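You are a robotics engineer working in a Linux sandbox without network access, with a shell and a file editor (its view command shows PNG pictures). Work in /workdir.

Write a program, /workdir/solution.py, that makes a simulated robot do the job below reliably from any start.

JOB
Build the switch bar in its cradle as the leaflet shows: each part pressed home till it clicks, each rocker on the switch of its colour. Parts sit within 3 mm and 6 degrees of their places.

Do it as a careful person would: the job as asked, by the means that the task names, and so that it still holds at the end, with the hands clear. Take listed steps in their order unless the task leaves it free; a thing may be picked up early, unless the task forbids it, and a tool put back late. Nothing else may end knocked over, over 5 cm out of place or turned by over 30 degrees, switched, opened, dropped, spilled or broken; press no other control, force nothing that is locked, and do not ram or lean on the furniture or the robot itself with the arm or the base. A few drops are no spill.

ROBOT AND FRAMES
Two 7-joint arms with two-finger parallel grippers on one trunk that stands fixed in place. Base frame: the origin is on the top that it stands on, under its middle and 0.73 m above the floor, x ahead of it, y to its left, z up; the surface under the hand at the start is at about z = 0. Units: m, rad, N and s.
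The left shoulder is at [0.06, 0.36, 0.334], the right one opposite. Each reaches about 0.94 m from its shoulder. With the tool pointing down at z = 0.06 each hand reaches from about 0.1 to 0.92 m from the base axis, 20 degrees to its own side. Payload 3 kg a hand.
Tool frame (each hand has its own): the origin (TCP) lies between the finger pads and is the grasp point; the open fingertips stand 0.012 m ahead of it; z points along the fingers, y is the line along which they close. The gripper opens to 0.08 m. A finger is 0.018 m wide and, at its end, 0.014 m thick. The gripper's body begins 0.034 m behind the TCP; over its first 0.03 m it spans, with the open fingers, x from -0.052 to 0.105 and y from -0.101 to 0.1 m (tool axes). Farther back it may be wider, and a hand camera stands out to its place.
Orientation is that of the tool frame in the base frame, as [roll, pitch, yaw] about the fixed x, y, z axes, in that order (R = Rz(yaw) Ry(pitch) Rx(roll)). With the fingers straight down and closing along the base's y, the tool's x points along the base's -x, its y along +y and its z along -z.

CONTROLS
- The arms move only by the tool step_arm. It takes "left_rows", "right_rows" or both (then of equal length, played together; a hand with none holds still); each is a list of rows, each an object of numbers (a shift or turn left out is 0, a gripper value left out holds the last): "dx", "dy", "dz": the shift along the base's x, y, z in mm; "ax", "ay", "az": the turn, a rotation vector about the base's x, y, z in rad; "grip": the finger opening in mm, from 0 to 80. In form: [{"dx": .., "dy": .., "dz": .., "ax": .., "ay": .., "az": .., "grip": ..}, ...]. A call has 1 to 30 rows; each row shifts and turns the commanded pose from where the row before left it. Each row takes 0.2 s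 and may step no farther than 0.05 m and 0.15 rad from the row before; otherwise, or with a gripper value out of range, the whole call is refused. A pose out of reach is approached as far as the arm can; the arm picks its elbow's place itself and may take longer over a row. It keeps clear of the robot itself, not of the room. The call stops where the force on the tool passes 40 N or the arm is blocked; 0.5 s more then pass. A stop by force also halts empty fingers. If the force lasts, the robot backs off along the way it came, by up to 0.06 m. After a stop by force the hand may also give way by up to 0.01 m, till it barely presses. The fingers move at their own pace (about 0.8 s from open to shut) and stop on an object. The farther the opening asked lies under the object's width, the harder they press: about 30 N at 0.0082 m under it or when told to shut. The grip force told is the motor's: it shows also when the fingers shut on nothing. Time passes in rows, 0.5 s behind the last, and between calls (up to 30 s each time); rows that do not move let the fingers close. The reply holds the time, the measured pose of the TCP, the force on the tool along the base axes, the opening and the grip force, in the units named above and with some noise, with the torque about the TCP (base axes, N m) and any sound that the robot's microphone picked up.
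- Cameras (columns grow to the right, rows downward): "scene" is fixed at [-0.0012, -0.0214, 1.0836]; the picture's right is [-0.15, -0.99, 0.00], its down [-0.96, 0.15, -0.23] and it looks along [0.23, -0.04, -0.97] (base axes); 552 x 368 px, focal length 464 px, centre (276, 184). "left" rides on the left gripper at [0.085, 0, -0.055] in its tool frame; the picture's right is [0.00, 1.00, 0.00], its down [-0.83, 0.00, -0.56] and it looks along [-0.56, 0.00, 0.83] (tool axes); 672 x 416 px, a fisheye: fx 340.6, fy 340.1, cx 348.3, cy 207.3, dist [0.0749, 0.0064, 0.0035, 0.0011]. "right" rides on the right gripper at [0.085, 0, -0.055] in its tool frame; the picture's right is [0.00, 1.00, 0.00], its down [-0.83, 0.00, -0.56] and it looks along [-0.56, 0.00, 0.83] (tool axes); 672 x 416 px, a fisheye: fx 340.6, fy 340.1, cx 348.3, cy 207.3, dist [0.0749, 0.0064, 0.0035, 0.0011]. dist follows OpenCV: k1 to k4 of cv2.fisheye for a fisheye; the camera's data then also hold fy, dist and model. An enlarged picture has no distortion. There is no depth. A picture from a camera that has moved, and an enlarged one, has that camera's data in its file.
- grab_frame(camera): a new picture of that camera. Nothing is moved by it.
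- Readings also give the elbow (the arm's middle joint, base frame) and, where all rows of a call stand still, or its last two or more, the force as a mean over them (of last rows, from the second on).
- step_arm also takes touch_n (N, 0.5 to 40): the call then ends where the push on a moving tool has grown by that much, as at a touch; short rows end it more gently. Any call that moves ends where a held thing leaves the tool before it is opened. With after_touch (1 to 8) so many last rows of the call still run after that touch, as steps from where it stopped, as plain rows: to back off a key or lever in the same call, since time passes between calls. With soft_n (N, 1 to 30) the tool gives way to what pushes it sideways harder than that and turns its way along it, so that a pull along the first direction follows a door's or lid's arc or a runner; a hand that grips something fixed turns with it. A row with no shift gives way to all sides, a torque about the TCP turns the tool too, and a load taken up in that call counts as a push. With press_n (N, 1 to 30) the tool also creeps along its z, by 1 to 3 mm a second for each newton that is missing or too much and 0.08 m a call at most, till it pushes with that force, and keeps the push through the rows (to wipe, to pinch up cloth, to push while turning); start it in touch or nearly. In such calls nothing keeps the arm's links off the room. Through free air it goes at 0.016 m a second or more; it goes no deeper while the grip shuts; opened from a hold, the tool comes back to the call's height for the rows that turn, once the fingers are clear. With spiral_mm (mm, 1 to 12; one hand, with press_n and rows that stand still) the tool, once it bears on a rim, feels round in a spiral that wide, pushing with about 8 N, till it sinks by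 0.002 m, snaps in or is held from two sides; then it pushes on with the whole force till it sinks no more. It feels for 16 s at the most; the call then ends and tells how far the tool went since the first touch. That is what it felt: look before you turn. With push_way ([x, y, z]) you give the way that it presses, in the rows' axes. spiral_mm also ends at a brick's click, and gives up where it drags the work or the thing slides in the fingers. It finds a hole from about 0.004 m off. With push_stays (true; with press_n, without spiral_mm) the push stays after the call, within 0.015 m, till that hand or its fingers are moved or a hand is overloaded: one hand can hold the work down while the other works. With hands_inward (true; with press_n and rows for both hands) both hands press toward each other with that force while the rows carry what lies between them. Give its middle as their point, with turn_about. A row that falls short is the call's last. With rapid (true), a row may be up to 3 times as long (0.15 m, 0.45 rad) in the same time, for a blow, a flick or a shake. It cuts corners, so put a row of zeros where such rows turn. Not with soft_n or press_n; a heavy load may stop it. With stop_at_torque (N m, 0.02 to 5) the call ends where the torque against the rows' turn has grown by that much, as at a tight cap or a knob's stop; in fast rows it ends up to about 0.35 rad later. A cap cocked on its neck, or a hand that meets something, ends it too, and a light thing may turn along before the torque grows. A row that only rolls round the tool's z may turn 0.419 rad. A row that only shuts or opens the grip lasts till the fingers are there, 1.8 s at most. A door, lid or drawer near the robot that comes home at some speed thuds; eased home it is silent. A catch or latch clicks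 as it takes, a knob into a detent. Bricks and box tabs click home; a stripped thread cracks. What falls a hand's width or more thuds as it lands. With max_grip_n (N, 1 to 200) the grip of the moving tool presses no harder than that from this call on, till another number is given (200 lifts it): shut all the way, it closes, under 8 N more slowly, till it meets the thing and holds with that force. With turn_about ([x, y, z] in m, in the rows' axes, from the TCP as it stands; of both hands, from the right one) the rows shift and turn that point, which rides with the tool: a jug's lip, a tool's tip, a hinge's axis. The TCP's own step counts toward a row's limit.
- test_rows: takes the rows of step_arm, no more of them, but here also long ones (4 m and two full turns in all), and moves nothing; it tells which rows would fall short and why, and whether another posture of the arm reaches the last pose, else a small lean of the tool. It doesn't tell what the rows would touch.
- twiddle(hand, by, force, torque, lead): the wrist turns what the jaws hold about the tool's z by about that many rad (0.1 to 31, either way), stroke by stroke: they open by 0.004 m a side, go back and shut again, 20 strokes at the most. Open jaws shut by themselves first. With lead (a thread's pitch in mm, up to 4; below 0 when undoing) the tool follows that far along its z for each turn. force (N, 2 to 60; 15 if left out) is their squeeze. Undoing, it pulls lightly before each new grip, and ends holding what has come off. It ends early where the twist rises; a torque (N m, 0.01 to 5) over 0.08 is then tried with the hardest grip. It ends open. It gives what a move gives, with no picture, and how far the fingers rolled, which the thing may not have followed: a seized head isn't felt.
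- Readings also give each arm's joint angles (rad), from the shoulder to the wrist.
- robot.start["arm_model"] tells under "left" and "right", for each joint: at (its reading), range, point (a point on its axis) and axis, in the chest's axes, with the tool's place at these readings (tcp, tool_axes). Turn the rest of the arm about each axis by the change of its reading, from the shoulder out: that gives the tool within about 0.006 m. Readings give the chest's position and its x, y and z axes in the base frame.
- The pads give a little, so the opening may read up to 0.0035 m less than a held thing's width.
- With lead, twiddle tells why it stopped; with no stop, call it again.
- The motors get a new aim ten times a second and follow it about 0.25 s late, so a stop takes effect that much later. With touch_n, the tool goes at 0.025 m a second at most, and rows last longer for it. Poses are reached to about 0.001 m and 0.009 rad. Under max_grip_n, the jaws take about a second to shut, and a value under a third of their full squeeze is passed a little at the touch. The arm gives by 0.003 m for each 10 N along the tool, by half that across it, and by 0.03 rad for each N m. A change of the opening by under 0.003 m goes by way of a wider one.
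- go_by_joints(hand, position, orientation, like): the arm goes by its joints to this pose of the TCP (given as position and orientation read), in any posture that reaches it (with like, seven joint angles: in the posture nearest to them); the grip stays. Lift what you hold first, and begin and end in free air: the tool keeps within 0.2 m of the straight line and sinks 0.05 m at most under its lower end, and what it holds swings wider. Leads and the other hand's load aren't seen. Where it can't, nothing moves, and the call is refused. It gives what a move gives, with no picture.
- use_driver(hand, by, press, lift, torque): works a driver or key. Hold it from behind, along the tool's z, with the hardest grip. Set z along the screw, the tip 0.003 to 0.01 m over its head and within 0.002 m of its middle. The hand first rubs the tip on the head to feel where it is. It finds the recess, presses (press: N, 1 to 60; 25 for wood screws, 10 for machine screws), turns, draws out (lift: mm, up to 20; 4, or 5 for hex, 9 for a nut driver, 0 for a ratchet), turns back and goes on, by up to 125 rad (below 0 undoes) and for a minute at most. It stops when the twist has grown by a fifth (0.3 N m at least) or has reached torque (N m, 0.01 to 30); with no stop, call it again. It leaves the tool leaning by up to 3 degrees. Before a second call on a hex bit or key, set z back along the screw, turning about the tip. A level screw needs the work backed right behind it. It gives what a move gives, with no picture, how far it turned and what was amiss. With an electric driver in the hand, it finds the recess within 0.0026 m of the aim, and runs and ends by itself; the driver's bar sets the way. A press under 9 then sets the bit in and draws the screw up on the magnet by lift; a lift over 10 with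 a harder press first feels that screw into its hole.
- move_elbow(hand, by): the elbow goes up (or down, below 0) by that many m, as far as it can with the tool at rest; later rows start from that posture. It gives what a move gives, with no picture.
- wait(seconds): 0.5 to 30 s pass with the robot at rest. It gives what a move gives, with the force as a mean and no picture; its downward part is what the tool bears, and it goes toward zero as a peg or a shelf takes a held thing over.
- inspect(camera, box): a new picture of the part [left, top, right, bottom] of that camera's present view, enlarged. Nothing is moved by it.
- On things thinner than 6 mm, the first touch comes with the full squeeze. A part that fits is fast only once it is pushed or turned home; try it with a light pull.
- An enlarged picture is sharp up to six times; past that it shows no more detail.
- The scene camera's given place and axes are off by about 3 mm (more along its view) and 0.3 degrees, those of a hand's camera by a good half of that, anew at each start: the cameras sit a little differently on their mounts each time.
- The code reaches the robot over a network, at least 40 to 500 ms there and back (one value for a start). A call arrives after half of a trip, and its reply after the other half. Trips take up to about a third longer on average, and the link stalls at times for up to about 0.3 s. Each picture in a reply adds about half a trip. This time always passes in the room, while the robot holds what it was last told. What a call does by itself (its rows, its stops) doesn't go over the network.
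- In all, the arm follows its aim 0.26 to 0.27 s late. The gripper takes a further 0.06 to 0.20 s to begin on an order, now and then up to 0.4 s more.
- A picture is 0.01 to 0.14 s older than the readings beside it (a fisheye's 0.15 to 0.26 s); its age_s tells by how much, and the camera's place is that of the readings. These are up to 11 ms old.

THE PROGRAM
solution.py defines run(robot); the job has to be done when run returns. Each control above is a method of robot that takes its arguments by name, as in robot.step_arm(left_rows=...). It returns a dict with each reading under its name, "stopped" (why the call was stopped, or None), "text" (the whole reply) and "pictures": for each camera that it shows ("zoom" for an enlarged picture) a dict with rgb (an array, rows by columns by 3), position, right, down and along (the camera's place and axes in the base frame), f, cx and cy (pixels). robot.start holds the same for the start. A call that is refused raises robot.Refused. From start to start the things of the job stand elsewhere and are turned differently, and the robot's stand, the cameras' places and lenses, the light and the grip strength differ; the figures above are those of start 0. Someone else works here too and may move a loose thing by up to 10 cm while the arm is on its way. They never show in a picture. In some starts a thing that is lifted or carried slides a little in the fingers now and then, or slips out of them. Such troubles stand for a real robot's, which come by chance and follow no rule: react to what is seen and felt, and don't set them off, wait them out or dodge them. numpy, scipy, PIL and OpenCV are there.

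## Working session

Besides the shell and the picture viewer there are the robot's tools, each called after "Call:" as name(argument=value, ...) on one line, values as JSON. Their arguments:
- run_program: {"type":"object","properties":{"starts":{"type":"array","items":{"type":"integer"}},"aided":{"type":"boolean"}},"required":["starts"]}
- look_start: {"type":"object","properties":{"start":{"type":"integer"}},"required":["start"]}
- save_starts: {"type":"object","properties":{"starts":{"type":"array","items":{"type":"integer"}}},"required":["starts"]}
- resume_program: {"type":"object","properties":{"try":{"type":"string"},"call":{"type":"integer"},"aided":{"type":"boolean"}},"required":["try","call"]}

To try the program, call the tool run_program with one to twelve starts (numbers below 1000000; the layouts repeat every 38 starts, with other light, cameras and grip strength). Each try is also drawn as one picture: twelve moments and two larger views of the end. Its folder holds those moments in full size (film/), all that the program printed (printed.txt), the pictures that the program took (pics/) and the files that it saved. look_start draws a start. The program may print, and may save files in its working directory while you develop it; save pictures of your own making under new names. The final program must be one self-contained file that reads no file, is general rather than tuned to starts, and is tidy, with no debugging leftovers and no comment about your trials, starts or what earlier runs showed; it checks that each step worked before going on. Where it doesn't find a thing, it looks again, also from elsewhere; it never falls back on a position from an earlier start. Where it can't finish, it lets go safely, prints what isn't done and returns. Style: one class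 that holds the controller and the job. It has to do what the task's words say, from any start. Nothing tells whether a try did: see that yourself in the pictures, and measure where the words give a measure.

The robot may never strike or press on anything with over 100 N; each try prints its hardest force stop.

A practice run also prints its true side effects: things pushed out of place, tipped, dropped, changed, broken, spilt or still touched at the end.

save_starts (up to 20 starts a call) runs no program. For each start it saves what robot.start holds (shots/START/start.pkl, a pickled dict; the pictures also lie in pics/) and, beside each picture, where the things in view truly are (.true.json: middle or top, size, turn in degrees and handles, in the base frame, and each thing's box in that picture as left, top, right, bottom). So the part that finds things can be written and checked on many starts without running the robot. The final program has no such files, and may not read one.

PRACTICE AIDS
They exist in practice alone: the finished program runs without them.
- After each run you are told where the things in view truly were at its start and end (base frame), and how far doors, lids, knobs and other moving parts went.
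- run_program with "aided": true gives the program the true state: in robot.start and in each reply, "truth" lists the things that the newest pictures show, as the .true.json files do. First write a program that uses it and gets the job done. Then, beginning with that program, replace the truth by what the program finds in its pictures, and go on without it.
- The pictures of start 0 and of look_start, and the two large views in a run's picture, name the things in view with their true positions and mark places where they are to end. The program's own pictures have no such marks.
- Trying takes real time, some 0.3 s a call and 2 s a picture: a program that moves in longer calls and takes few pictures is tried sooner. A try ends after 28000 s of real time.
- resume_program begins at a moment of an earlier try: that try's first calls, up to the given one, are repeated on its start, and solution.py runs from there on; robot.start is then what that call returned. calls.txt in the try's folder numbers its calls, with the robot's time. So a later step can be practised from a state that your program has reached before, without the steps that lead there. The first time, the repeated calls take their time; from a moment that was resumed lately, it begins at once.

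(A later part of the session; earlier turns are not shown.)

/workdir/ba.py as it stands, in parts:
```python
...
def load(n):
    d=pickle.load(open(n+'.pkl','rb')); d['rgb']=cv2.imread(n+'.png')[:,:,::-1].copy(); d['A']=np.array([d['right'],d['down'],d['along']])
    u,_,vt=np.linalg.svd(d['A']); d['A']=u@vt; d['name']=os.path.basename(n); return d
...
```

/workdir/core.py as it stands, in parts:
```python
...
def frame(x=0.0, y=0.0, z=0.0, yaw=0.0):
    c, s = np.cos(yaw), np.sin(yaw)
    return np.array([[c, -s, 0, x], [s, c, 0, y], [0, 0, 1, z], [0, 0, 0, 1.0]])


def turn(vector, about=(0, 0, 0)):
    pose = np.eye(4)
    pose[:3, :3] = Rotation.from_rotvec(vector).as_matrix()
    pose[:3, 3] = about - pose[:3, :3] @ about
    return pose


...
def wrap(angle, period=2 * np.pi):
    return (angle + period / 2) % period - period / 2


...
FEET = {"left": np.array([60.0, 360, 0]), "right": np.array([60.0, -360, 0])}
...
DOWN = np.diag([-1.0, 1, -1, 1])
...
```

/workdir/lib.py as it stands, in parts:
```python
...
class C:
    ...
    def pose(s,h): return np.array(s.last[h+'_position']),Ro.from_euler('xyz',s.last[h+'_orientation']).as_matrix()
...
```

```bash
cd /workdir; cat src/h_job.py
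```

```text
# ---------------------------------------------------------------- the controller and the job

FLANGE = -110 * Z
PICTURE_SIZE, LENS_CENTRE = np.array([672, 416]), np.array([348, 207])
PARKING = {"left": frame(330, 600, 360, 0.7) @ DOWN, "right": frame(330, -600, 360, -0.7) @ DOWN}
OVERVIEWS = {"right": ((450, -360), (170, -360), (170, -50), (450, -50)), "left": ((450, 240), (170, 240))}
OTHER_OVERVIEWS = {"right": ((320, -480), (310, -200)), "left": ((310, 100), (350, 400))}
HOVER = {False: 45, True: 80}
ENTRY, FIRM_PRESS = 14, 13


class SwitchBarBuilder:
    """Finds the parts with the hand cameras and fits them into the cradle in the order of the leaflet."""

    def __init__(self, robot):
        self.robot = robot
        self.tool, self.width, self.cast = {}, {}, {}
        self.mount = {hand: MOUNT for hand in FEET}
        self.cradle, self.rest, self.parts = cradle_part(), rest_part(), leaflet_parts()
        self.bar, self.working = None, None
        self.clutter = np.full(MAP_CELLS, LEAFLET_HEIGHT, np.float32)
        self.clicked = False
        self.note(robot.wait(seconds=0.5))
        self.aim, self.arrivals = dict(self.tool), dict.fromkeys(FEET, 1)

    # ------------------------------------------------------------ moving

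    def note(self, reply):
        for hand in FEET:
            self.tool[hand] = frame(*np.multiply(reply[hand + "_position"], 1000))
            self.tool[hand][:3, :3] = Rotation.from_euler("xyz", reply[hand + "_orientation"]).as_matrix()
            self.width[hand] = reply[hand + "_width"] * 1000
        self.clicked |= any(sound in reply["text"] for sound in ("heard: snap", "heard: click"))
        return reply

    def send(self, hand, rows, **options):
        """Plays the rows; tells whether they all ran as asked."""
        for first in range(0, len(rows), 30):
            reply = self.note(self.robot.step_arm(**{hand + "_rows": rows[first:first + 30]}, **options))
            cut_short = reply["stopped"] or "out of reach" in reply["text"]
            if cut_short or "press_n" in options:
                self.aim[hand], self.arrivals[hand] = self.tool[hand], 1
            if cut_short:
                return False
        return True

    def rows_through(self, hand, poses, step):
        rows = []
        for start, end in zip([self.aim[hand], *poses], poses):
            shift, rotation = end[:3, 3] - start[:3, 3], rotation_between(start, end)
            count = int(max(np.linalg.norm(shift), 340 * np.linalg.norm(rotation)) / step) + 1
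            rows += [dict(zip(("dx", "dy", "dz", "ax", "ay", "az"), (np.r_[shift, rotation] / count).tolist()))] * count
        return rows

    def follow(self, hand, poses, step, grip=None, **options):
        """Goes through the poses. The arm lands a little beside its aim, so the aim is averaged over arrivals."""
        rows = self.rows_through(hand, poses, step) + [{}]
        if grip is not None:
            rows[0] = dict(rows[0], grip=float(grip))
        if not self.send(hand, rows, **options):
            return False
        self.arrivals[hand] += 1
        share, aim, reached = max(1 / self.arrivals[hand], 0.15), poses[-1], self.tool[hand]
        wrist = apply(aim, FLANGE)
        self.aim[hand] = (frame(*share * (apply(reached, FLANGE) - wrist))
                          @ turn(share * rotation_between(aim, reached), wrist) @ aim)
        return True

    def lower(self, hand, target, height, beyond, step, force):
        """Goes to a height above the target, then straight down until it is there or feels the force."""
        if not self.follow(hand, [frame(z=height) @ target], 5, touch_n=5):
            return False
        slant = (self.tool[hand] - self.aim[hand])[:3, :3] @ FLANGE
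        target = frame(*slant) @ target
        target[:3, :3] = self.aim[hand][:3, :3]
        return self.follow(hand, [frame(z=height - 1) @ target, frame(z=-beyond) @ target], step, touch_n=force)

    def set_grip(self, hand, opening):
        return self.send(hand, [{"grip": float(opening)}, {}])

    def known(self, but=None):
        things = self.cradle, self.rest, *self.parts
        return [(thing.body, thing.pose) for thing in things if thing.pose is not None and thing is not but]

    def heights(self, but=None):
        return np.maximum(self.clutter, height_map(self.known(but)))

    def headroom(self, but=None):
        """The surface that a travelling hand stays over."""
        return grown(np.maximum(self.heights(but), LOOSE_HEIGHT), 4) + 10

    def travel(self, hand, goal, load=None, grip=None):
        """Goes over everything to the goal, or to as far above it as it takes to stay clear."""
        points = hand_points(round(grip or self.width[hand]))
        if load:
            points = np.vstack([points, apply(load.grip, lattice(load.body))])
        poses = way(hand, self.aim[hand], goal, points, self.headroom(load))
        return self.follow(hand, poses[:-1:2 if load else 3] + poses[-1:], 35 if load else 48, grip)

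    def call_on(self, hand):
        """Parks the other hand."""
        self.working, other = hand, "left" if hand == "right" else "right"
        if np.linalg.norm((self.tool[other] - PARKING[other])[:3, 3]) > 20:
            self.travel(other, PARKING[other])

    def in_reach(self, hand, poses):
        rows = self.rows_through(hand, poses, np.inf)
        try:
            return "every row is in reach" in self.robot.test_rows(**{hand + "_rows": rows})["text"]
        except self.robot.Refused:
            return False

    # ------------------------------------------------------------ looking

    def look(self, hand, points=None, half=166):
        """An enlarged picture from the hand's camera that takes in the points, or else the middle of its view."""
        tool, middle = self.tool[hand], LENS_CENTRE
        if points is not None:
            seen = apply(inverse(tool @ self.mount[hand]), points)
            angle = np.arctan2(np.hypot(*seen[:, :2].T), seen[:, 2])[:, None]
            pixels = (LENS_CENTRE + unit(seen[:, :2]) * 340 * angle * (1 + 0.075 * angle ** 2)).clip(0, PICTURE_SIZE)
            middle, half = (pixels.min(0) + pixels.max(0)) / 2, int(np.clip(np.ptp(pixels, axis=0).max() / 2, 56, 200))
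        middle = np.clip(middle.astype(int), half, PICTURE_SIZE - half)
        zoom = self.robot.inspect(camera=hand, box=np.r_[middle - half, middle + half].tolist())["pictures"]["zoom"]
        view = Record(hand=hand, rgb=zoom["rgb"], tool=tool, camera=tool @ self.mount[hand], focal=zoom["f"],
                      centre=np.array([zoom["cx"], zoom["cy"]]) - 0.5, width=self.width[hand],
                      gripper=gripper(self.width[hand], 0.8),
                      log=np.log(cv2.GaussianBlur(zoom["rgb"].astype(np.float32), (0, 0), 0.7) + 8))
        view.free = unhidden(view)
        return view

    def look_at(self, hand, thing, pose, margin):
        return self.look(hand, apply(pose, solid(*(thing.size / 2 + (margin, margin, 0))).hulls[0] + thing.middle))

    def overview(self, places):
        """Pictures straight down on these places, from high up."""
        views = []
        for hand, spots in places.items():
            self.call_on(hand)
            taken = []
            for x, y in spots:
                self.travel(hand, frame(x + 30, y, 420) @ turn(0.5 * Y) @ DOWN @ frame(*-MOUNT[:3, 3]), grip=80)
                taken.append(self.look(hand))
            if hand not in self.cast:
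                self.cast[hand] = colour_cast(taken)
            for view in taken:
                view.maps = colour_maps(view, self.cast[hand])
            views += taken
        return views

    def calibrate(self, hand):
        """Finds how the camera sits on the hand, and just where the cradle is, from views from all sides."""
        self.call_on(hand)
        views, (x, y, _) = [], self.cradle.pose[:3, 3]
        bearing = np.arctan2(y - FEET[hand][1], x - FEET[hand][0]) + EASY_TWIST[hand]
        for twist, pitch, place in ((-2.0, 0.25, (15, 55, 140)), (-0.7, 0, (45, -45, 100)), (0.5, 0.25, (15, -55, 150)),
                                    (1.8, 0, (45, 45, 100))):
            self.travel(hand, frame(x, y, 0, bearing + twist) @ frame(*place) @ turn(pitch * Y) @ DOWN)
            views.append(self.look_at(hand, self.cradle, self.cradle.pose, 10))
        correction, pose, left = camera_correction(views, self.cradle.body, self.cradle.pose)
        if left < 0.25:
            self.mount[hand], self.cradle.pose = self.mount[hand] @ correction, pose
        return left < 0.25

    def identify(self, views, things, lies):
        """Gives each thing the likeliest place in the views that nothing else has."""
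        matches = [(*match, thing) for thing in things for match in sightings(views, thing, lies(thing), 14 if thing.kind == 'module' else 6)]
        for score, pose, thing in sorted(matches, key=lambda match: -match[0]):
            middle = apply(pose, thing.middle)
            taken = any(np.linalg.norm(apply(other.pose, other.middle) - middle) < 12 for other in self.parts
                        if other.pose is not None)
            if thing.pose is None and score > 0.35 and not taken and heights_under(self.clutter, middle) < 5:
                thing.pose = pose

    def survey(self):
        views = self.overview(OVERVIEWS)
        found = sightings(views, self.cradle, [frame()], 4)
        if not found or found[0][0] < 0.4:
            return False
        self.cradle.pose = min(twins(self.cradle, found[0][1]), key=lambda pose: pose[1, 0])
        self.clutter = clutter_map(views, self.known())
        if not all(self.calibrate(hand) or self.calibrate(hand) for hand in ("left", "right")):
            return False
        self.bar, self.clutter = self.cradle.pose, np.zeros(MAP_CELLS, np.float32)
        views = [from_camera(view, view.tool @ self.mount[view.hand]) for view in views]
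        self.identify(views, self.parts, lambda thing: [frame(z=REST_HEIGHT if thing.kind in ("grid", "plate") else 0)])
        rested = [thing.pose[:2, 3] for thing in self.parts if thing.kind in ("grid", "plate") and thing.pose is not None]
        if len(rested) == 2:
            self.rest.pose = frame(*np.mean(rested, 0), 0, np.arctan2(*(rested[1] - rested[0])[::-1]))
        self.clutter = clutter_map(views, self.known())
        return True

    def find(self, thing, near):
        """Looks for the thing near a place, then all over the table."""
        thing.pose = None
        hand = "left" if near[1] > 80 else "right"
        spot = np.clip(near[:2], (200, -450), (450, 300))
        for places in ({hand: [spot]}, OVERVIEWS, OTHER_OVERVIEWS):
            self.identify(self.overview(places), [thing], resting_lies)
            if thing.pose is not None:
                return True
        return False

    def neighbours(self, thing):
        return [(body, pose) for body, pose in self.known(thing) if body is not self.cradle.body
                and np.linalg.norm((pose - thing.pose)[:3, 3]) < 150]

    def look_closely(self, hand, thing):
        """Corrects the thing's pose from the hand above it; tells whether it is there."""
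        view, before = self.look_at(hand, thing, thing.pose, 14), thing.pose
        view.maps = colour_maps(view, self.cast[hand])
        score, pose = sighting(view, thing, [before], apply(before, thing.middle), 12)
        if score < 0.3:
            return False
        if thing.period == 0 and abs(pose[2, 2]) > 0.99:
            pose = frame(*(pose - before)[:3, 3]) @ before
        thing.pose = min(twins(thing, pose), key=lambda twin: np.linalg.norm(rotation_between(before, twin)))
        return True

    def look_in_hand(self, hand, thing):
        points = apply(thing.grip, solid(*(thing.size / 2 + 5)).hulls[0] + thing.middle).clip(-60, 85)
        return self.look(hand, apply(self.tool[hand], points))

    def built(self):
        return join(*[moved(thing.body, thing.seat) for thing in self.parts if thing.home])

    def look_at_bar(self, hand):
        """Finds where the bar lies within the cradle's play."""
        view = self.look_at(hand, self.parts[0], self.bar @ frame(z=25), 5)
        pose, agreement = refine([view], self.built(), self.bar, [0.6, 0.6, 0, 0, 0, 0.006],
                                 [(self.cradle.body, self.cradle.pose)])
        self.bar = pose
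        for thing in self.parts:
            if thing.home:
                thing.pose = self.bar @ thing.seat
        return view, agreement

    # ------------------------------------------------------------ planning

    def clearing(self, thing, grasp, hand, maps):
        """A pose on open table to set the thing down at, rolled toward upright as far as the hand can lean."""
        held = turn(Y * grasp.roll) @ inverse(grasp.level) @ grasp.pose
        fingers = apply(held @ inverse(grasp.grip), hand_points(grasp.opening))
        held = frame(z=max(-apply(held, thing.corners)[:, 2].min(), 1.2 - fingers[:, 2].min())) @ held
        room, options = ndimage.distance_transform_edt(maps[0] == 0), []
        wanted = np.linalg.norm(thing.size) / 2 + (35 if upright(held) else 90)
        for x, y in itertools.product(range(180, 461, 20), range(-340, 301, 20)):
            cost = max(0, wanted - heights_under(room, np.array([x, y]))) / 3
            cost += sum(max(0, least - np.hypot(x - body[0], y - body[1])) / 4
                        for body, least in ((FEET["left"], 300), (FEET["right"], 300), (0 * X, 210)))
            options.append((cost + np.hypot(x - grasp.pose[0, 3], y - grasp.pose[1, 3]) / 60, x, y))
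        goals = [(cost, frame(x, y, 0, yaw) @ held) for cost, x, y in sorted(options)[:30]
                 for yaw in np.arange(12) * np.pi / 6]
        return min(goals, key=lambda goal: goal[0] + strain(hand, goal[1] @ inverse(grasp.grip))
                   + crowding(maps, grasp.opening, goal[1] @ inverse(grasp.grip)))[1]

    def plan(self, thing, failures):
        """The best way in reach to bring the thing into its seat, or else to a clearing to take it anew from there."""
        heights, options = self.heights(thing), []
        maps = [grown(heights, margin) for margin in (1, 3, 8)]
        upper_hand = hand_points(10)[hand_points(10)[:, 2] < -33]
        for grasp in grasps(thing, thing.pose):
            cost = grasp.cost + crowding(maps, grasp.opening, grasp.tool)
            cost += 12 * sum(np.linalg.norm((grasp.tool - tool)[:2, 3]) < 15 and abs(grasp.tool[:3, 1] @ tool[:3, 1]) > 0.95
                             for tool in failures)
            for hand in FEET:
                taking = cost + strain(hand, grasp.tool) + (0 if hand == self.working else 1.5)
                options.append((taking + (15 if grasp.rights else 40), hand, grasp, None))
                for goal in twins(thing, self.bar @ thing.seat) if grasp.fitting else []:
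                    tool = goal @ inverse(grasp.grip)
                    options.append((taking + strain(hand, tool) + 6 * max(0, overlap(maps[1], upper_hand, tool)),
                                    hand, grasp, goal))
        options.sort(key=lambda option: option[0])
        headroom, refused = self.headroom(thing), set()
        for cost, hand, grasp, goal in options:
            key = hand, grasp.tool[:3, :3].round(2).tobytes()
            if cost > 120 or len(refused) > 40:
                break
            if key in refused:
                continue
            self.call_on(hand)
            points, hover = hand_points(grasp.opening), frame(z=HOVER[thing.long]) @ grasp.tool
            there = thinned(way(hand, self.aim[hand], hover, points, headroom)) + [grasp.tool]
            if not self.in_reach(hand, there):
                refused.add(key)
                continue
            place = self.clearing(thing, grasp, hand, maps) if goal is None else goal
            tool = place @ inverse(grasp.grip)
            if self.in_reach(hand, there + thinned(way(hand, grasp.tool, tool, points, headroom)) + [tool]):
                return Record(**vars(grasp), hand=hand, goal=place, seats=goal is not None, total=cost)
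        return None

    # ------------------------------------------------------------ handling

    def holds(self, plan):
        return abs(self.width[plan.hand] + 0.7 - plan.width) < 2.2

    def rise(self, hand, height):
        return self.follow(hand, [frame(z=z) @ self.aim[hand] for z in (2, 5, 10, 17, height)], 12)

    def take(self, thing, plan, shift):
        """Goes down round the thing and grips it; tells whether it has it."""
        hand, tool = plan.hand, shift @ plan.tool
        down = self.lower(hand, tool, 30, 0, 3, 4)
        if not down and (self.tool[hand] - tool)[2, 3] < 2:
            down = self.follow(hand, [frame(z=1.5) @ self.aim[hand]], 3)
        if down:
            self.set_grip(hand, 0)
            if self.holds(plan):
                return True
            self.set_grip(hand, plan.opening)
        self.rise(hand, 45)
        return False

    def learn_grip(self, thing, plan):
        """Measures how the thing sits in the fingers while it still lies where it was taken."""
        tool, middle = self.tool[plan.hand], apply(thing.pose, thing.middle)
        squeezed = tool @ plan.grip
        shift = plan.level[:3, 1] * (plan.level[:3, 1] @ (apply(squeezed, thing.middle) - middle))
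        pose = frame(*shift) @ turn(Z * rotation_between(thing.pose, squeezed)[2], middle) @ thing.pose
        thing.grip = inverse(tool) @ pose
        view = self.look_in_hand(plan.hand, thing)
        pose, _ = refine([view], thing.body, pose, [0.7, 0.7, 0, 0, 0, 0.006 if thing.period else 0])
        thing.grip = inverse(tool) @ pose
        thing.look = refine([in_hand(view)], thing.body, thing.grip, HELD)[0]

    def check_grip(self, hand, thing):
        """Follows what the thing has slid in the fingers."""
        look = held_pose(self.look_in_hand(hand, thing), thing.body, thing.look)
        thing.grip, thing.look = look @ inverse(thing.look) @ thing.grip, look

    def press_home(self, thing, plan):
        """Lowers the thing into its seat till it clicks; tells whether it is home."""
        hand = plan.hand
        for attempt in range(3):
            self.check_grip(hand, thing)
            target = plan.goal @ inverse(thing.grip)
            self.clicked = False
            self.lower(hand, target, ENTRY + 2, 8, 1.3, thing.handling.force)
            if attempt and not self.clicked and not self.is_down(thing, plan):
                self.send(hand, [{}] * 3, press_n=thing.handling.force, spiral_mm=3, push_way=[0, 0, -1])
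            if self.clicked or self.is_down(thing, plan):
                self.send(hand, [{}] * 4, press_n=FIRM_PRESS, push_way=[0, 0, -1])
                if self.clicked or thing.kind == "box":
                    return True
            self.follow(hand, [frame(z=ENTRY + 12) @ target], 4)
            if not self.holds(plan):
                break
        return False

    def is_down(self, thing, plan):
        return apply(self.tool[plan.hand] @ thing.grip, thing.middle)[2] - apply(plan.goal, thing.middle)[2] < 1.5

    def set_down(self, thing, plan):
        self.lower(plan.hand, plan.goal @ inverse(thing.grip), 15, 3, 2, 3)
        self.set_grip(plan.hand, plan.opening)
        self.rise(plan.hand, 50)

    def fit(self, thing):
        """Brings one part home, wherever it gets to on the way; tells whether it did."""
        failures, last_seen = [], self.bar[:3, 3]
        for _ in range(14):
            if thing.pose is None and not self.find(thing, last_seen):
                return False
            last_seen, plan = thing.pose[:3, 3], self.plan(thing, failures)
            if plan is None:
                return False
            hand, planned = plan.hand, thing.pose if thing.period else plan.pose
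            thing.pose = planned
            if not self.travel(hand, frame(z=HOVER[thing.long]) @ plan.tool, grip=plan.opening):
                failures.append(plan.tool)
                continue
            if not self.look_closely(hand, thing):
                thing.pose = None
                continue
            shift = thing.pose @ inverse(planned)
            if np.abs(apply(thing.pose, thing.corners) - apply(planned, thing.corners)).max() > 4:
                continue
            if not self.take(thing, plan, shift):
                failures.append(plan.tool)
                continue
            self.learn_grip(thing, plan)
            goal = frame(z=ENTRY + 12) @ plan.goal @ inverse(thing.grip)
            carried = self.rise(hand, 24) and self.holds(plan) and self.travel(hand, goal, thing) and self.holds(plan)
            if carried and plan.seats and self.press_home(thing, plan):
                thing.home, thing.pose = True, plan.goal
                self.set_grip(hand, plan.width + thing.handling.play)
                self.rise(hand, 40)
                self.follow(hand, [frame(z=35) @ self.aim[hand]], 12, grip=80)
                self.look_at_bar(hand)
                return True
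            if self.holds(plan):
                if plan.seats or not carried:
                    heights = self.heights(thing)
                    plan.goal = self.clearing(thing, plan, hand, [grown(heights, margin) for margin in (1, 3, 8)])
                    self.travel(hand, frame(z=25) @ plan.goal @ inverse(thing.grip), thing)
                self.set_down(thing, plan)
            last_seen, thing.pose = self.tool[hand][:3, 3], None
        return False

    def build(self):
        if self.survey():
            for thing in self.parts:
                if not self.fit(thing):
                    break
        for hand in FEET:
            self.travel(hand, PARKING[hand])
        missing = [thing.name for thing in self.parts if not thing.home]
        print("Not fitted: " + ", ".join(missing) if missing else "The switch bar is built.")
```

```bash
cd /workdir; cat dbg.py e0.py e2.py mk.py sub.py dev.py t7.py; ls; ls runs | tail -30
```

```text
import pickle,time
np.set_printoptions(suppress=True,precision=1,linewidth=200)
LOG=open('log.txt','w')
def log(*a): print(*a,file=LOG,flush=True)
def six(T): return np.r_[T[:3,3],Rotation.from_matrix(T[:3,:3]).as_rotvec()/DEG]
class Dev(SwitchBarBuilder):
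    limit=1300; n=0; t=0; now=''; events=[]
    def event(self,s): self.events.append(f'{self.now}:{s}'); log('  ## EVENT',s)
    def note(self,reply):
        r=super().note(reply); self.reply=r; self.t=r['time_s']; known=('left_','right_','chest','time_s','left joints','right joints')
        extra=[l[:220] for l in r['text'].split('\n') if not l.startswith(known) and 'as was asked' not in l]
        if extra: log('   !',r['time_s'],extra)
        if 'left the tool' in r['text']:
            p=self.tool[self.working][:3,3]; g=self.taken; goal=self.bar@self.thing.seat
            self.event(f'DROP(t{self.t-g[0]:.0f} d{np.linalg.norm((p-g[1])[:2]):.0f} left{np.linalg.norm((p-goal[:3,3])[:2]):.0f} z{p[2]:.0f})')
        if self.t>self.limit: raise SystemExit('time')
        if 'out of reach' in r['text']: self.event('reach')
        return r
    def look(self,hand,*a,**k):
        v=super().look(hand,*a,**k); Dev.n+=1; v.n=Dev.n
        pickle.dump(dict(jpg=cv2.imencode('.jpg',v.rgb,[cv2.IMWRITE_JPEG_QUALITY,97,cv2.IMWRITE_JPEG_SAMPLING_FACTOR,cv2.IMWRITE_JPEG_SAMPLING_FACTOR_444])[1],**{k:getattr(v,k) for k in('hand','tool','camera','focal','centre','width')},cast=self.cast.get(hand),parts=[(t.name,t.pose,getattr(t,'grip',None),t.home,getattr(t,'look',None)) for t in self.parts],bar=self.bar,cradle=self.cradle.pose,now=self.now,by=sys._getframe(2).f_code.co_name),open(f'v{Dev.n:03d}.pkl','wb'))
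        return v
    def truth(self,thing):
        r=self.robot.grab_frame(camera='scene'); t=r.get('truth') or []; t=t['things'] if isinstance(t,dict) else t
        for x in t:
            if all(w in x['name'] for w in thing.name.split() if w not in('first','second')): log('   truth',{k:v for k,v in x.items() if k!='box'})
    def state(self): pickle.dump({k:getattr(self,k) for k in('cast','mount','cradle','parts','bar')}|{'clutter':self.clutter.astype(np.float16)},open(f'state_{self.now.replace(" ","_")}.pkl','wb'))
    def calibrate(self,hand):
        r=super().calibrate(hand); T=self.mount[hand]@inverse(MOUNT); log('cal',hand,r,six(T),'cradle',self.cradle.pose[:2,3],round(heading(self.cradle.pose)/DEG,2)); return r
    def in_reach(self,hand,poses):
        r=super().in_reach(hand,poses); self.tests+=1; return r
    def plan(self,thing,failures):
        self.tests=0; t0=time.process_time(); p=super().plan(thing,failures)
        if p is None: self.event('noplan'); return p
        log(f' plan t={self.t} {p.hand} seats={p.seats} cost {p.total:.0f} pitch {p.pitch/DEG:.0f} roll {p.roll/DEG:.0f} w{p.width:.0f} open {p.opening} at',thing.pose[:3,3],'tests',self.tests,'cpu %.0f'%(time.process_time()-t0))
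        if not p.seats: self.event('roll' if abs(p.roll)>.5 else 'reloc')
        return p
    def look_closely(self,hand,thing):
        b=thing.pose; r=super().look_closely(hand,thing); log(f' hover v{Dev.n}',r,six(inverse(b)@thing.pose))
        if not r: self.event('gone')
        return r
    def find(self,thing,near):
        r=super().find(thing,near); log(f' find v{Dev.n}',r,near,six(thing.pose) if r else '')
        self.truth(thing)
        if not r: self.event('lost')
        return r
    def take(self,thing,plan,shift):
        r=super().take(thing,plan,shift); log(' take',r,'w %.1f'%self.width[plan.hand],six(inverse(shift@plan.tool)@self.tool[plan.hand]))
        if not r: self.event('miss')
        return r
    def learn_grip(self,thing,plan):
        super().learn_grip(thing,plan); self.taken=self.t,self.tool[plan.hand][:3,3]; log(f' grip v{Dev.n}',six(thing.grip@inverse(plan.grip)),'bias',six(thing.look@inverse(thing.grip)))
    def check_grip(self,hand,thing):
        g=thing.grip; super().check_grip(hand,thing); d=six(thing.grip@inverse(g)); log(f' slid v{Dev.n}',d,'w %.1f'%self.width[hand])
        if np.abs(d[:3]).max()>1.2 or np.abs(d[3:]).max()>3: self.event('slid%.0f'%d[2])
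    def send(self,hand,rows,**o):
        r=super().send(hand,rows,**o)
        if self.pressing and o:
            th,pl=self.pressing; log('   ',{k:v for k,v in o.items() if k!='push_way'},len(rows),r,six(inverse(pl.goal)@self.tool[hand]@th.grip),'F',self.reply[hand+'_wrist_force'],'click' if self.clicked else '')
        if 'spiral_mm' in o: self.event('spiral')
        return r
    pressing=None
    def press_home(self,thing,plan):
        self.pressing=thing,plan; r=super().press_home(thing,plan); self.pressing=None; log(' home',r)
        if not r: self.event('nothome')
        return r
    def look_at_bar(self,hand):
        r=super().look_at_bar(hand); log(f' bar v{Dev.n}',six(inverse(self.cradle.pose)@self.bar)[[0,1,5]].round(2).tolist(),'%.2f'%r[1]); return r
    def fit(self,thing):
        self.thing=thing; self.now=thing.name; log('==',thing.name,'t',self.t); self.state(); r=super().fit(thing)
        if not r: self.event('FAIL')
        return r or thing.kind not in ('box','grid')
import sys
def run(robot):
    j=Dev(robot)
    try: j.build()
    finally: print(' '.join(j.events)[:600])
def truth_of(j,thing,near):
    r=j.robot.inspect(camera='scene',box=[0,0,552,368]); t=r.get('truth') or []; t=t['things'] if isinstance(t,dict) else t
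    c=[x for x in t if all(w in x['name'] for w in thing.name.split() if w not in('first','second'))]
    return min(c,key=lambda x:np.linalg.norm(np.array(x['centre'][:2])*1000-near[:2])) if c else None
def run(robot):
    j=Dev(robot); j.limit=1e9; j.survey(); rng=np.random.default_rng(); out=[]
    for thing in sorted(j.parts,key=lambda t:(t.long,rng.random())):
        j.thing=thing; j.now=thing.name; log('==',thing.name)
        if thing.pose is None: continue
        plan=j.plan(thing,[])
        if plan is None: continue
        h=plan.hand; planned=thing.pose=thing.pose if thing.period else plan.pose
        if not j.travel(h,frame(z=HOVER[thing.long])@plan.tool,grip=plan.opening) or not j.look_closely(h,thing): thing.pose=None; continue
        if not j.take(thing,plan,thing.pose@inverse(planned)): thing.pose=None; continue
        thing.grip=plan.grip; j.taken=j.t,j.tool[h][:3,3]; j.rise(h,24)
        for k in range(200):
            p=np.array([rng.uniform(230,400),rng.uniform(-280,200)]) if not thing.long else thing.pose[:2,3]*.6+j.bar[:2,3]*.4+rng.normal(size=2)*15
            G=frame(*p,rng.uniform(45,65),heading(j.aim[h]@DOWN)+rng.normal()*.5)@turn(Y*(0 if thing.long else rng.choice([-26,45,45,30]))*DEG)@DOWN
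            if strain(h,G)<2: break
        j.travel(h,G,thing); d=unit(np.r_[rng.normal(size=2),0])*(3 if thing.long else 22)
        j.send(h,[{'grip':min(80,plan.width+25.),'dx':d[0]*s,'dy':d[1]*s} for s in (.3,1,1,1)]+[{'dz':40},{'dz':40}]); j.aim[h]=j.tool[h]
        near=j.tool[h][:3,3]; thing.pose=None; j.travel(h,PARKING[h],grip=80); tr=truth_of(j,thing,near); log(tr)
        if tr is None: continue
        c=np.array(tr['centre'])*1000
        if c[2]<0: continue
        o=j.overview({h:[np.clip(near[:2],(200,-450),(450,300))]})[0].n
        pt=np.r_[c[:2]+rng.normal(size=2)*4,12]; hr=j.headroom(); h=min(FEET,key=lambda k:vantage_points(k,pt,hr)[0]); j.call_on(h); ns=[]
        for T in vantage_points(h,pt,hr)[1]:
            if j.travel(h,T,grip=80): ns.append(j.look(h,pt+solid(*[np.linalg.norm(thing.size)/2+12]*2,15).hulls[0]).n)
        out.append((thing.name,tr,o,ns,pt)); pickle.dump(out,open('drops.pkl','wb'))
        cell=np.rint(c[:2]-MAP_CORNER).astype(int); cv2.circle(j.clutter,tuple(cell[::-1].tolist()),int(np.linalg.norm(thing.size)/2*(.5 if thing.long else 1)),35.,-1)
    print([(n,t['tilt']) for n,t,*_ in out])
import sys,glob
s=''.join(open(f).read() for f in sorted(glob.glob('/workdir/src/*.py')))
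if len(sys.argv)>1: s+='\n\n'+''.join(open(f).read() for f in sys.argv[1:])
open('/workdir/solution.py','w').write(s); compile(s,'s','exec')
def sub(f,a,b):
    f=f if '/' in f or f.endswith('.py') else {'a':'src/a_head.py','b':'src/b_shapes.py','c':'src/c_parts.py','d':'src/d_fit.py','e':'src/e_colour.py','f':'src/f_map.py','g':'src/g_plan.py','h':'src/h_job.py'}[f]
    s=open(f).read(); assert s.count(a)==1,(f,a,s.count(a)); open(f,'w').write(s.replace(a,b))
def between(f,a,b,new):
    f=f if '/' in f or f.endswith('.py') else {'a':'src/a_head.py','b':'src/b_shapes.py','c':'src/c_parts.py','d':'src/d_fit.py','e':'src/e_colour.py','f':'src/f_map.py','g':'src/g_plan.py','h':'src/h_job.py'}[f]
    s=open(f).read(); i=s.index(a); j=s.index(b,i+1) if b else len(s); open(f,'w').write(s[:i]+new+s[j:])
import sys,glob,pickle,os,importlib
def build(parts=None,out='/workdir/core.py'):
    s=''.join(open(f).read() for f in sorted(glob.glob('/workdir/src/*.py')) if parts is None or os.path.basename(f)[0] in parts)
    open(out,'w').write(s)
build(out='/workdir/core.py')
from core import *
np.set_printoptions(suppress=True,precision=2,linewidth=200)
MOUNT0=np.eye(4); MOUNT0[:3,:3]=np.array([[0,1,0],[-.8271,0,-.562],[-.562,0,.8271]]).T; MOUNT0[:3,3]=[85,0,-55]
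u,_,vt=np.linalg.svd(MOUNT0[:3,:3]); MOUNT0[:3,:3]=u@vt
def nudge(c): return frame(*c[:3])@turn(c[3:6])
CAL={'right':nudge(np.r_[-0.41,0.23,3.07,-np.array([0.93,2.2,3.15])/1000]),'left':nudge(np.r_[0.53,-0.93,0.01,-np.array([3.9,0.1,4.1])/1000])}
def loadv(n,cal=None,width=80):
    d=pickle.load(open(n+'.pkl','rb')); rgb=cv2.imread(n+'.png')[:,:,::-1].copy(); T=np.eye(4); T[:3,3]=d['tool'][0]*1000; T[:3,:3]=d['tool'][1]
    t=d.get('truth'); t=t['things'] if isinstance(t,dict) else t
    v=Record(gripper=gripper(width,.8),rgb=rgb,log=np.log(cv2.GaussianBlur(rgb.astype(np.float32),(0,0),.7)+8),tool=T,camera=T@MOUNT0@(np.eye(4) if cal is None else CAL[cal]),focal=d['f'],centre=np.array([d['cx']-.5,d['cy']-.5]),width=width,truth=t,name=n); v.free=unhidden(v); return v
def draw(v,body,pose,others=(),size=None,crop=True):
    f=nearest_edges(v,body,pose,.4,others); S=2; im=cv2.resize(((v.rgb/255.)**.7*255).astype(np.uint8),None,fx=S,fy=S,interpolation=cv2.INTER_CUBIC)
    if f:
        for p,t,m in zip(f.pixels,f.target,f.merit):
            a=tuple(np.rint((p+.5)*S-.5).astype(int).tolist()); b=tuple(np.rint((t+.5)*S-.5).astype(int).tolist())
            cv2.line(im,a,b,(255,0,255)); cv2.circle(im,a,2,(0,255,0) if m>.25 else (255,255,0),-1)
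        if crop:
            c=(f.pixels.min(0)+f.pixels.max(0))/2*S; r=(np.ptp(f.pixels,axis=0).max()/2*1.15+8)*S; im=cv2.getRectSubPix(im,(int(2*r),int(2*r)),tuple(c.tolist()))
    return cv2.resize(im,(size,size),interpolation=cv2.INTER_AREA) if size else im
def save(ims,cols,out='/workdir/v/a.png'):
    ims=list(ims)+[ims[0]*0]*(-len(ims)%cols); cv2.imwrite(out,np.vstack([np.hstack(ims[i:i+cols]) for i in range(0,len(ims),cols)])[:,:,::-1])
def dims(make,d0,sets,free=None,iters=4):
    """sets: list of (views,pose); fits named sizes and planar poses"""
    from scipy.optimize import least_squares
    names=list(free or d0); d=dict(d0); poses=[p for _,p in sets]
    for reach in (1.2,.8,.5,.4,.4)[-iters-1:]:
        b=make(**d); P=[[(v,nearest_edges(v,b,p,reach)) for v in vs] for (vs,_),p in zip(sets,poses)]
        base=[[f.points-b.edges[f.index,:3] for v,f in q] for q in P]
        def res(x):
            bb=make(**{**d,**dict(zip(names,x))}); o=[]
            if len(bb.edges)!=len(b.edges): bb=b
            for k,q in enumerate(P):
                y=x[len(names)+3*k:][:3]; T=poses[k]@frame(y[0],y[1],0,y[2]/50)
                for (v,f),off in zip(q,base[k]):
                    pts=bb.edges[f.index,:3]+off*((bb.edges[f.index,12]+1e-9)/(b.edges[f.index,12]+1e-9))[:,None]
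                    o.append(((project(v,apply(T,pts))-f.target)*f.across).sum(1)/f.scale*f.merit*f.weight**.5)
            return np.concatenate(o+[(x[:len(names)]-[d0[n] for n in names])*.05])
        r=least_squares(res,np.r_[[d[n] for n in names],np.zeros(3*len(sets))],loss='cauchy',f_scale=.1,diff_step=None,max_nfev=12)
        d.update(zip(names,r.x)); poses=[p@frame(y[0],y[1],0,y[2]/50) for p,y in zip(poses,r.x[len(names):].reshape(-1,3))]
    print({k:round(float(v),2) for k,v in d.items()},[np.r_[p[:2,3],heading(p)/DEG] for p in poses]); return d,poses
def lv(run,n,mount=None):
    d=pickle.load(open(f'{run}/v{n:03d}.pkl','rb')); v=Record(**d); v.rgb=cv2.imdecode(d['jpg'],1); v.log=np.log(cv2.GaussianBlur(v.rgb.astype(np.float32),(0,0),.7)+8); v.gripper=gripper(v.width,.8)
    if mount is not None: v.camera=v.tool@mount
    v.free=unhidden(v)
    if v.cast is not None: v.maps=colour_maps(v,v.cast)
    return v
def R(s): return sorted(glob.glob(f'/workdir/runs/*_start{s}'))[-1]
from dev import *
ims=[]
for a in sys.argv[1:]:
    s,n=a.split(':'); r=R(s) if '_' not in s else 'runs/'+s
    for k in n.split(','):
        v=lv(r,int(k)); im=cv2.resize(((v.rgb/255.)**.7*255).astype(np.uint8),(450,450),interpolation=cv2.INTER_AREA); cv2.putText(im,f'{s}:{k}',(5,15),0,.5,(255,255,0)); ims.append(im)
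save(ims,3)
__pycache__
ba.py
col.py
core.py
dbg.py
dev.py
dots.py
e0.py
e1.py
e2.py
ex.py
lay.py
lib.py
meas.py
mk.py
pics
plotlay.py
runs
sheet.py
shots
solution.py
src
start0
sub.py
survey_sol.py
t1.py
t10.py
t11.py
t2.py
t3.py
t4.py
t5.py
t6.py
t7.py
t8.py
t9.py
v
023_start0
024_start0
025_start1
025_start2
025_start3
025_start4
026_start1
026_start10
026_start13
026_start14
026_start15
026_start17
026_start20
026_start5
026_start6
026_start7
026_start8
026_start9
027_start9
028_start13
028_start36
028_start9
029_start11
029_start12
029_start13
029_start16
029_start19
029_start35
029_start36
029_start9
```

```bash
cd /workdir; python -c "
import pickle,pprint
d=pickle.load(open('shots/0/start.pkl','rb')); print(d.keys()); pprint.pprint(d['arm_model'],width=200); print(d['text'])
"; ls runs/029_start16; head -50 runs/029_start16/calls.txt | cut -c1-200; cat t8.py t9.py
```

```text
dict_keys(['stopped', 'text', 'time_s', 'left_position', 'left_orientation', 'left_wrist_force', 'left_wrist_torque', 'left_width', 'left_finger_force', 'left_joint angles', 'left_elbow', 'right_position', 'right_orientation', 'right_wrist_force', 'right_wrist_torque', 'right_width', 'right_finger_force', 'right_joint angles', 'right_elbow', 'chest position', 'chest axes', 'pictures', 'arm_model'])
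{'left': {'at': [0.14678, -0.09896, 0.08657, 2.14379, 0.0096, 1.09624, 0.22864],
          'axis': [[0.0, 0.0, -1.0], [0.1463, 0.9892, 0.0], [0.0977, -0.0144, -0.9951], [0.2309, 0.973, 0.0085], [-0.8664, 0.2016, 0.4569], [0.2266, 0.974, 0.0], [-0.0001, 0.0, 1.0]],
          'point': [[0.06, 0.36, 0.0], [0.06, 0.36, 0.0], [0.0291, 0.3646, 0.3145], [0.109, 0.3455, 0.3226], [0.4782, 0.2588, 0.2206], [0.4782, 0.2588, 0.2206], [0.5639, 0.2389, 0.1136]],
          'range': [[-2.86234, 2.86234], [-1.72788, 1.72788], [-2.86234, 2.86234], [0.10472, 3.03687], [-2.86234, 2.86234], [-0.57596, 3.12414], [-3.64774, 2.07694]],
          'slides': [False, False, False, False, False, False, False],
          'tcp': [0.564, 0.2389, 0.0136],
          'tool_axes': [[-1.0, -0.0001, -0.0001], [-0.0001, 1.0, 0.0], [0.0001, 0.0, -1.0]]},
 'right': {'at': [0.2426, -0.18815, 0.10594, 2.35724, 0.02391, 0.9718, 0.33318],
           'axis': [[0.0, 0.0, 1.0], [-0.2403, 0.9707, 0.0], [-0.1816, -0.045, 0.9823], [-0.3398, 0.9403, -0.0198], [0.7805, 0.2701, -0.5638], [-0.3271, 0.945, 0.0], [0.0, 0.0, -1.0]],
           'point': [[0.06, -0.36, 0.0], [0.06, -0.36, 0.0], [0.0026, -0.3742, 0.3105], [0.0787, -0.3464, 0.3258], [0.4217, -0.2256, 0.1774], [0.4217, -0.2256, 0.1774], [0.5049, -0.1968, 0.0704]],
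           'range': [[-2.86234, 2.86234], [-1.72788, 1.72788], [-2.86234, 2.86234], [0.10472, 3.03687], [-2.86234, 2.86234], [-0.57596, 3.12414], [-3.64774, 2.07694]],
           'slides': [False, False, False, False, False, False, False],
           'tcp': [0.5049, -0.1968, -0.0296],
           'tool_axes': [[-1.0, 0.0, 0.0], [0.0, 1.0, 0.0], [0.0, 0.0, -1.0]]}}
time_s: 0.0
left_position: [0.5641, 0.2388, 0.3476]
left_orientation: [3.142, 0.0, -3.142]
left_wrist_force: [-1.0, 0.0, 0.3]
left_wrist_torque: [0.04, -0.02, -0.04]
left_width: 0.0797
left_finger_force: 0.0
left_joint angles: [0.147, -0.099, 0.087, 2.143, 0.009, 1.096, 0.229]
left_elbow: [0.1078, 0.3466, 0.6537]
right_position: [0.5049, -0.1967, 0.3043]
right_orientation: [3.141, 0.0, 3.142]
right_wrist_force: [-0.2, -0.3, -0.2]
right_wrist_torque: [0.02, -0.02, -0.01]
right_width: 0.0801
right_finger_force: 0.1
right_joint angles: [0.243, -0.188, 0.106, 2.358, 0.024, 0.972, 0.333]
right_elbow: [0.0789, -0.3462, 0.6619]
chest position: [-0.0002, 0.0, 0.3341]
chest axes: [[1.0, 0.0, 0.0], [0.0, 1.0, 0.0], [0.0, 0.0, 1.0]]
calls.txt
drops.pkl
film
film.png
log.txt
pics
printed.txt
solution.py
v001.pkl
v002.pkl
v003.pkl
v004.pkl
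v005.pkl
v006.pkl
v007.pkl
v008.pkl
v009.pkl
v010.pkl
v011.pkl
v012.pkl
v013.pkl
v014.pkl
v015.pkl
v016.pkl
v017.pkl
v018.pkl
v019.pkl
v020.pkl
v021.pkl
v022.pkl
v023.pkl
v024.pkl
v025.pkl
v026.pkl
v027.pkl
v028.pkl
v029.pkl
v030.pkl
v031.pkl
v032.pkl
v033.pkl
v034.pkl
v035.pkl
v036.pkl
v037.pkl
v038.pkl
v039.pkl
v040.pkl
v041.pkl
v042.pkl
v043.pkl
v044.pkl
v045.pkl
v046.pkl
v047.pkl
v048.pkl
v049.pkl
v050.pkl
1 1.2 s wait
2 4.5 s step_arm
3 6.7 s step_arm
4 6.8 s inspect
5 9.4 s step_arm
6 9.5 s inspect
7 12.7 s step_arm
8 12.8 s inspect
9 15.6 s step_arm
10 15.7 s inspect
11 20.9 s step_arm
12 24.3 s step_arm
13 24.4 s inspect
14 27.0 s step_arm
15 27.1 s inspect
16 35.9 s step_arm
17 37.0 s step_arm
18 37.0 s inspect
19 40.2 s step_arm
20 40.3 s inspect
21 43.5 s step_arm
22 43.5 s inspect
23 46.7 s step_arm
24 46.8 s inspect
25 53.6 s step_arm
26 58.1 s step_arm
27 58.2 s inspect
28 61.3 s step_arm
29 61.4 s inspect
30 64.6 s step_arm
31 64.7 s inspect
32 68.0 s step_arm
33 68.1 s inspect
34 95.7 s step_arm
35 97.1 s step_arm
36 97.3 s test_rows
37 98.3 s test_rows
38 98.4 s test_rows
39 99.6 s test_rows
40 107.6 s step_arm
41 107.7 s inspect
42 110.3 s step_arm
43 113.3 s step_arm
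44 114.6 s step_arm
45 116.4 s step_arm
46 119.7 s step_arm
47 122.4 s step_arm
48 125.8 s step_arm
49 125.9 s inspect
50 127.0 s step_arm
from dev import *
import re,collections
D=[x for f in glob.glob('runs/028_*/reach.pkl') for x in pickle.load(open(f,'rb'))]
def cls(t):
    if 'every row' in t: return 'ok'
    m=re.search(r'\(row \d+: ([^;(]*)',t).group(1).strip()
    return ('NO ' if 'no clear posture' in t else 'alt ')+m
rows=[]
for h,k,P,pitch,n,t in D:
    own=(k==1 and h=='right') or (k==0 and h=='left'); reg='mast' if k==2 else 'own' if own else 'other'
    c=np.zeros(3) if k==2 else FEET['right' if k==1 else 'left']
    rows.append(Record(h=str(h),reg=reg,P=P,pitch=pitch,cls=cls(t),t=t,c=c,r=np.linalg.norm(P[:2,3]-c[:2]),n=n))
def span(h,P):
    d=FEET[h]+334*Z-apply(P,-207*Z); a=d@P[:3,2]; return np.hypot(a,np.linalg.norm(d-a*P[:3,2])-88)
if __name__=='__main__':
  for reg in('own','other','mast'):
    print(reg,collections.Counter(r.cls for r in rows if r.reg==reg).most_common(9))
  print([r.t for r in rows if r.cls.startswith('alt')][:3])
  im=np.full((900,1500,3),255,np.uint8); HP=hand_points(80)
  for i,reg in enumerate(('own','other','mast')):
    for r in rows:
        if r.reg!=reg: continue
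        col=(0,160,0) if r.cls=='ok' else (0,0,255) if r.cls.startswith('alt') else (255,0,0) if 'joint' not in r.cls else (200,0,200)
        w=apply(r.P,HP)-r.c; gap=np.hypot(w[:,0],w[:,1]).min(); s=span(r.h,r.P)
        cv2.circle(im,(int(i*500+20+gap*2),int(440-(s-100)*.55)),2,col,-1)
        p=(r.P[:2,3]-r.c[:2])*(1,-1 if (r.c[1]>0 or (r.reg=='mast' and r.h=='left')) else 1); cv2.circle(im,(int(i*500+290-p[1]*1.1),int(840-p[0]*1.4)),2,col,-1)
    for g in range(0,240,20): cv2.putText(im,str(g),(i*500+14+g*2,455),0,.35,(0,0,0))
    for g in range(100,900,100): cv2.putText(im,str(g),(i*500,int(440-(g-100)*.55)),0,.35,(0,0,0))
    cv2.circle(im,(i*500+290,840),5,(0,0,0))
  save([im],1)
from t8 import *
S=np.array([strain(r.h,r.P) for r in rows]); ok=np.array([r.cls=='ok' for r in rows])
for a,b in zip((0,1,3,6,10,15,25,50),(1,3,6,10,15,25,50,1e9)): m=(S>=a)&(S<b); print(a,b,m.sum(),ok[m].mean().round(2))
for r,s in zip(rows,S):
    if s<5 and r.cls!='ok': print(r.reg,r.h,r.P[:2,3].round(),'wrist',apply(r.P,-207*Z).round(),r.pitch,'tw %.1f'%arm_terms(r.h,r.P)[3],'%.1f'%s,r.cls[:40],re.search(r'short: (row [\d, ]*)',r.t).group(1),r.n)
```

View /workdir/start0/pics/000_scene.png

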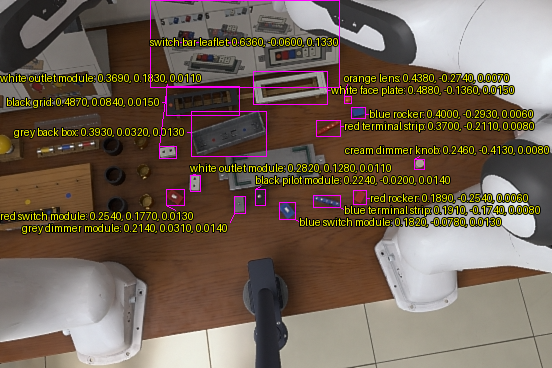

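```bash
cd /workdir; export OMP_NUM_THREADS=1 OPENBLAS_NUM_THREADS=1; cat > ik.py <<'E'
from dev import *
JOINT_RANGE=np.array([[-2.86234, 2.86234], [-1.72788, 1.72788], [-2.86234, 2.86234], [0.10472, 3.03687], [-2.86234, 2.86234], [-0.57596, 3.12414], [-3.64774, 2.07694]])
MIRROR=np.diag([1.,-1,1,1])
SHOULDER=FEET['right']+334*Z
UPPER_ARM,FOREARM,HAND=np.array([[82.5,0,316],[-82.5,0,384],[-88,0,207]])
def about(axis,angles): return Rotation.from_rotvec(np.outer(angles,axis)).as_matrix()
def postures(hand,pose):
    if hand=='left': pose=MIRROR@pose@MIRROR
    q7=np.tile(np.arange(*JOINT_RANGE[6],.05),2)
    wrist=pose[:3,:3]@about(-Z,q7)
    back=np.einsum('nij,ni->nj',wrist,SHOULDER-pose[:3,3])+HAND
    a,b=np.linalg.norm(UPPER_ARM),np.linalg.norm(FOREARM)
    with np.errstate(invalid='ignore'):
        q4=np.arccos(((back**2).sum(1)-a*a-b*b)/(2*a*b))+np.arctan2(82.5,316)+np.arctan2(82.5,384)
        ok=np.isfinite(q4); q4=np.nan_to_num(q4)
        x,_,z=(-FOREARM-about(-Y,q4)@UPPER_ARM).T
        q5=np.arcsin(-back[:,1]/x); q5[len(q5)//2:]=wrap(np.pi-q5[len(q5)//2:]); ok&=np.isfinite(q5); q5=np.nan_to_num(q5)
    q6=wrap(np.arctan2(x*np.cos(q5),z)-np.arctan2(back[:,0],back[:,2])-1.27)+1.27
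    fore=wrist@about(-Y,q6); upper=fore@about(-Z,q5)@about(-Y,q4)
    side=np.where(upper[:,2,0]>0,-1,1)
    q1,q2,q3=np.arctan2(side*upper[:,1,2],side*upper[:,0,2]),side*np.arccos(upper[:,2,2].clip(-1,1)),np.arctan2(side*upper[:,2,1],-side*upper[:,2,0])
    q=np.c_[q1,q2,q3,q4,q5,q6,q7]
    return q[ok]
def fk(hand,q):
    T=frame(*SHOULDER); out=[]
    for ax,a,off in zip((Z,Y,Z,Y,Z,Y,Z),q,(0*X,0*X,UPPER_ARM,FOREARM,0*X,HAND,0*X)):
        T=T@turn(ax*a); out.append(T); T=T@frame(*off)
    out.append(T)
    return [MIRROR@T@MIRROR for T in out] if hand=='left' else out
if __name__=='__main__':
    for s in range(0,38,3):
        d=pickle.load(open(f'shots/{s}/start.pkl','rb'))
        print(s,d['chest position'],[(fk(h,d[h+'_joint angles'])[-1][:3,3]-np.array(d[h+'_position'])*1000).round(1) for h in FEET],d['arm_model']['left']['point'][0],d['arm_model']['right']['point'][0])
    for h in FEET:
        T=frame(300,100,20,.5)@turn(.5*Y)@DOWN
        q=postures(h,T); print(len(q),max(np.abs(fk(h,x)[-1]-T).max() for x in q)); print(q[::8])
E
python ik.py
```

```text
0 [-0.0002, 0.0, 0.3341] [array([ 0.1, -0.2,  0.4]), array([-0.4, -0. , -0.4])] [0.06, 0.36, 0.0] [0.06, -0.36, 0.0]
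3 [-0.0001, -0.0, 0.3341] [array([-0.6, -0. , -0.8]), array([ 0.3,  0.3, -0.1])] [0.06, 0.36, 0.0] [0.06, -0.36, 0.0]
6 [0.0, 0.0001, 0.3339] [array([ 0.3, -0.3,  0.4]), array([-0.1, -1.3, -0.7])] [0.06, 0.36, 0.0] [0.06, -0.36, 0.0]
9 [0.0001, -0.0002, 0.3341] [array([-0.3, -1.3,  0.1]), array([ 0.1, -0.5,  0.4])] [0.06, 0.36, 0.0] [0.06, -0.36, 0.0]
12 [0.0001, 0.0001, 0.3339] [array([-0.5, -0.4, -0.2]), array([-0.1,  0.9, -0.6])] [0.06, 0.36, 0.0] [0.06, -0.36, 0.0]
15 [0.0002, -0.0001, 0.334] [array([-0.4, -0. , -0.4]), array([ 0.4, -0.6,  0.4])] [0.06, 0.36, 0.0] [0.06, -0.36, 0.0]
18 [0.0001, -0.0, 0.3341] [array([-0. , -1.1,  0.2]), array([ 0.4, -0.1,  0.3])] [0.06, 0.36, 0.0] [0.06, -0.36, 0.0]
21 [-0.0, 0.0001, 0.3342] [array([-0.1,  0.8, -0.2]), array([ 0.3, -0.1,  0.4])] [0.06, 0.36, 0.0] [0.06, -0.36, 0.0]
24 [0.0001, -0.0001, 0.334] [array([-0.3,  0.1, -0.8]), array([ 0. , -0.2, -0.1])] [0.06, 0.36, 0.0] [0.06, -0.36, 0.0]
27 [-0.0001, -0.0, 0.3341] [array([ 0.2, -1.1,  0.1]), array([ 0.4, -0.7,  1. ])] [0.06, 0.36, 0.0] [0.06, -0.36, 0.0]
30 [-0.0002, 0.0001, 0.3339] [array([-0.2, -0.3,  0.1]), array([ 0. , -0.2,  0.3])] [0.06, 0.36, 0.0] [0.06, -0.36, 0.0]
33 [-0.0002, 0.0, 0.3341] [array([-0.1,  0.2, -0.2]), array([ 0.1, -0.8,  0.3])] [0.06, 0.36, 0.0] [0.06, -0.36, 0.0]
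36 [0.0001, -0.0002, 0.334] [array([-0.3, -0.3,  0.2]), array([0.1, 0.4, 0.3])] [0.06, 0.36, 0.0] [0.06, -0.36, 0.0]Traceback (most recent call last):
  File "/workdir/ik.py", line 36, in <module>
    q=postures(h,T); print(len(q),max(np.abs(fk(h,x)[-1]-T).max() for x in q)); print(q[::8])
  File "/workdir/ik.py", line 11, in postures
    back=np.einsum('nij,ni->nj',wrist,SHOULDER-pose[:3,3])+HAND
         ~~~~~~~~~^^^^^^^^^^^^^^^^^^^^^^^^^^^^^^^^^^^^^^^^
    return c_einsum(*operands, **kwargs)
ValueError: einstein sum subscripts string contains too many subscripts for operand 1
```

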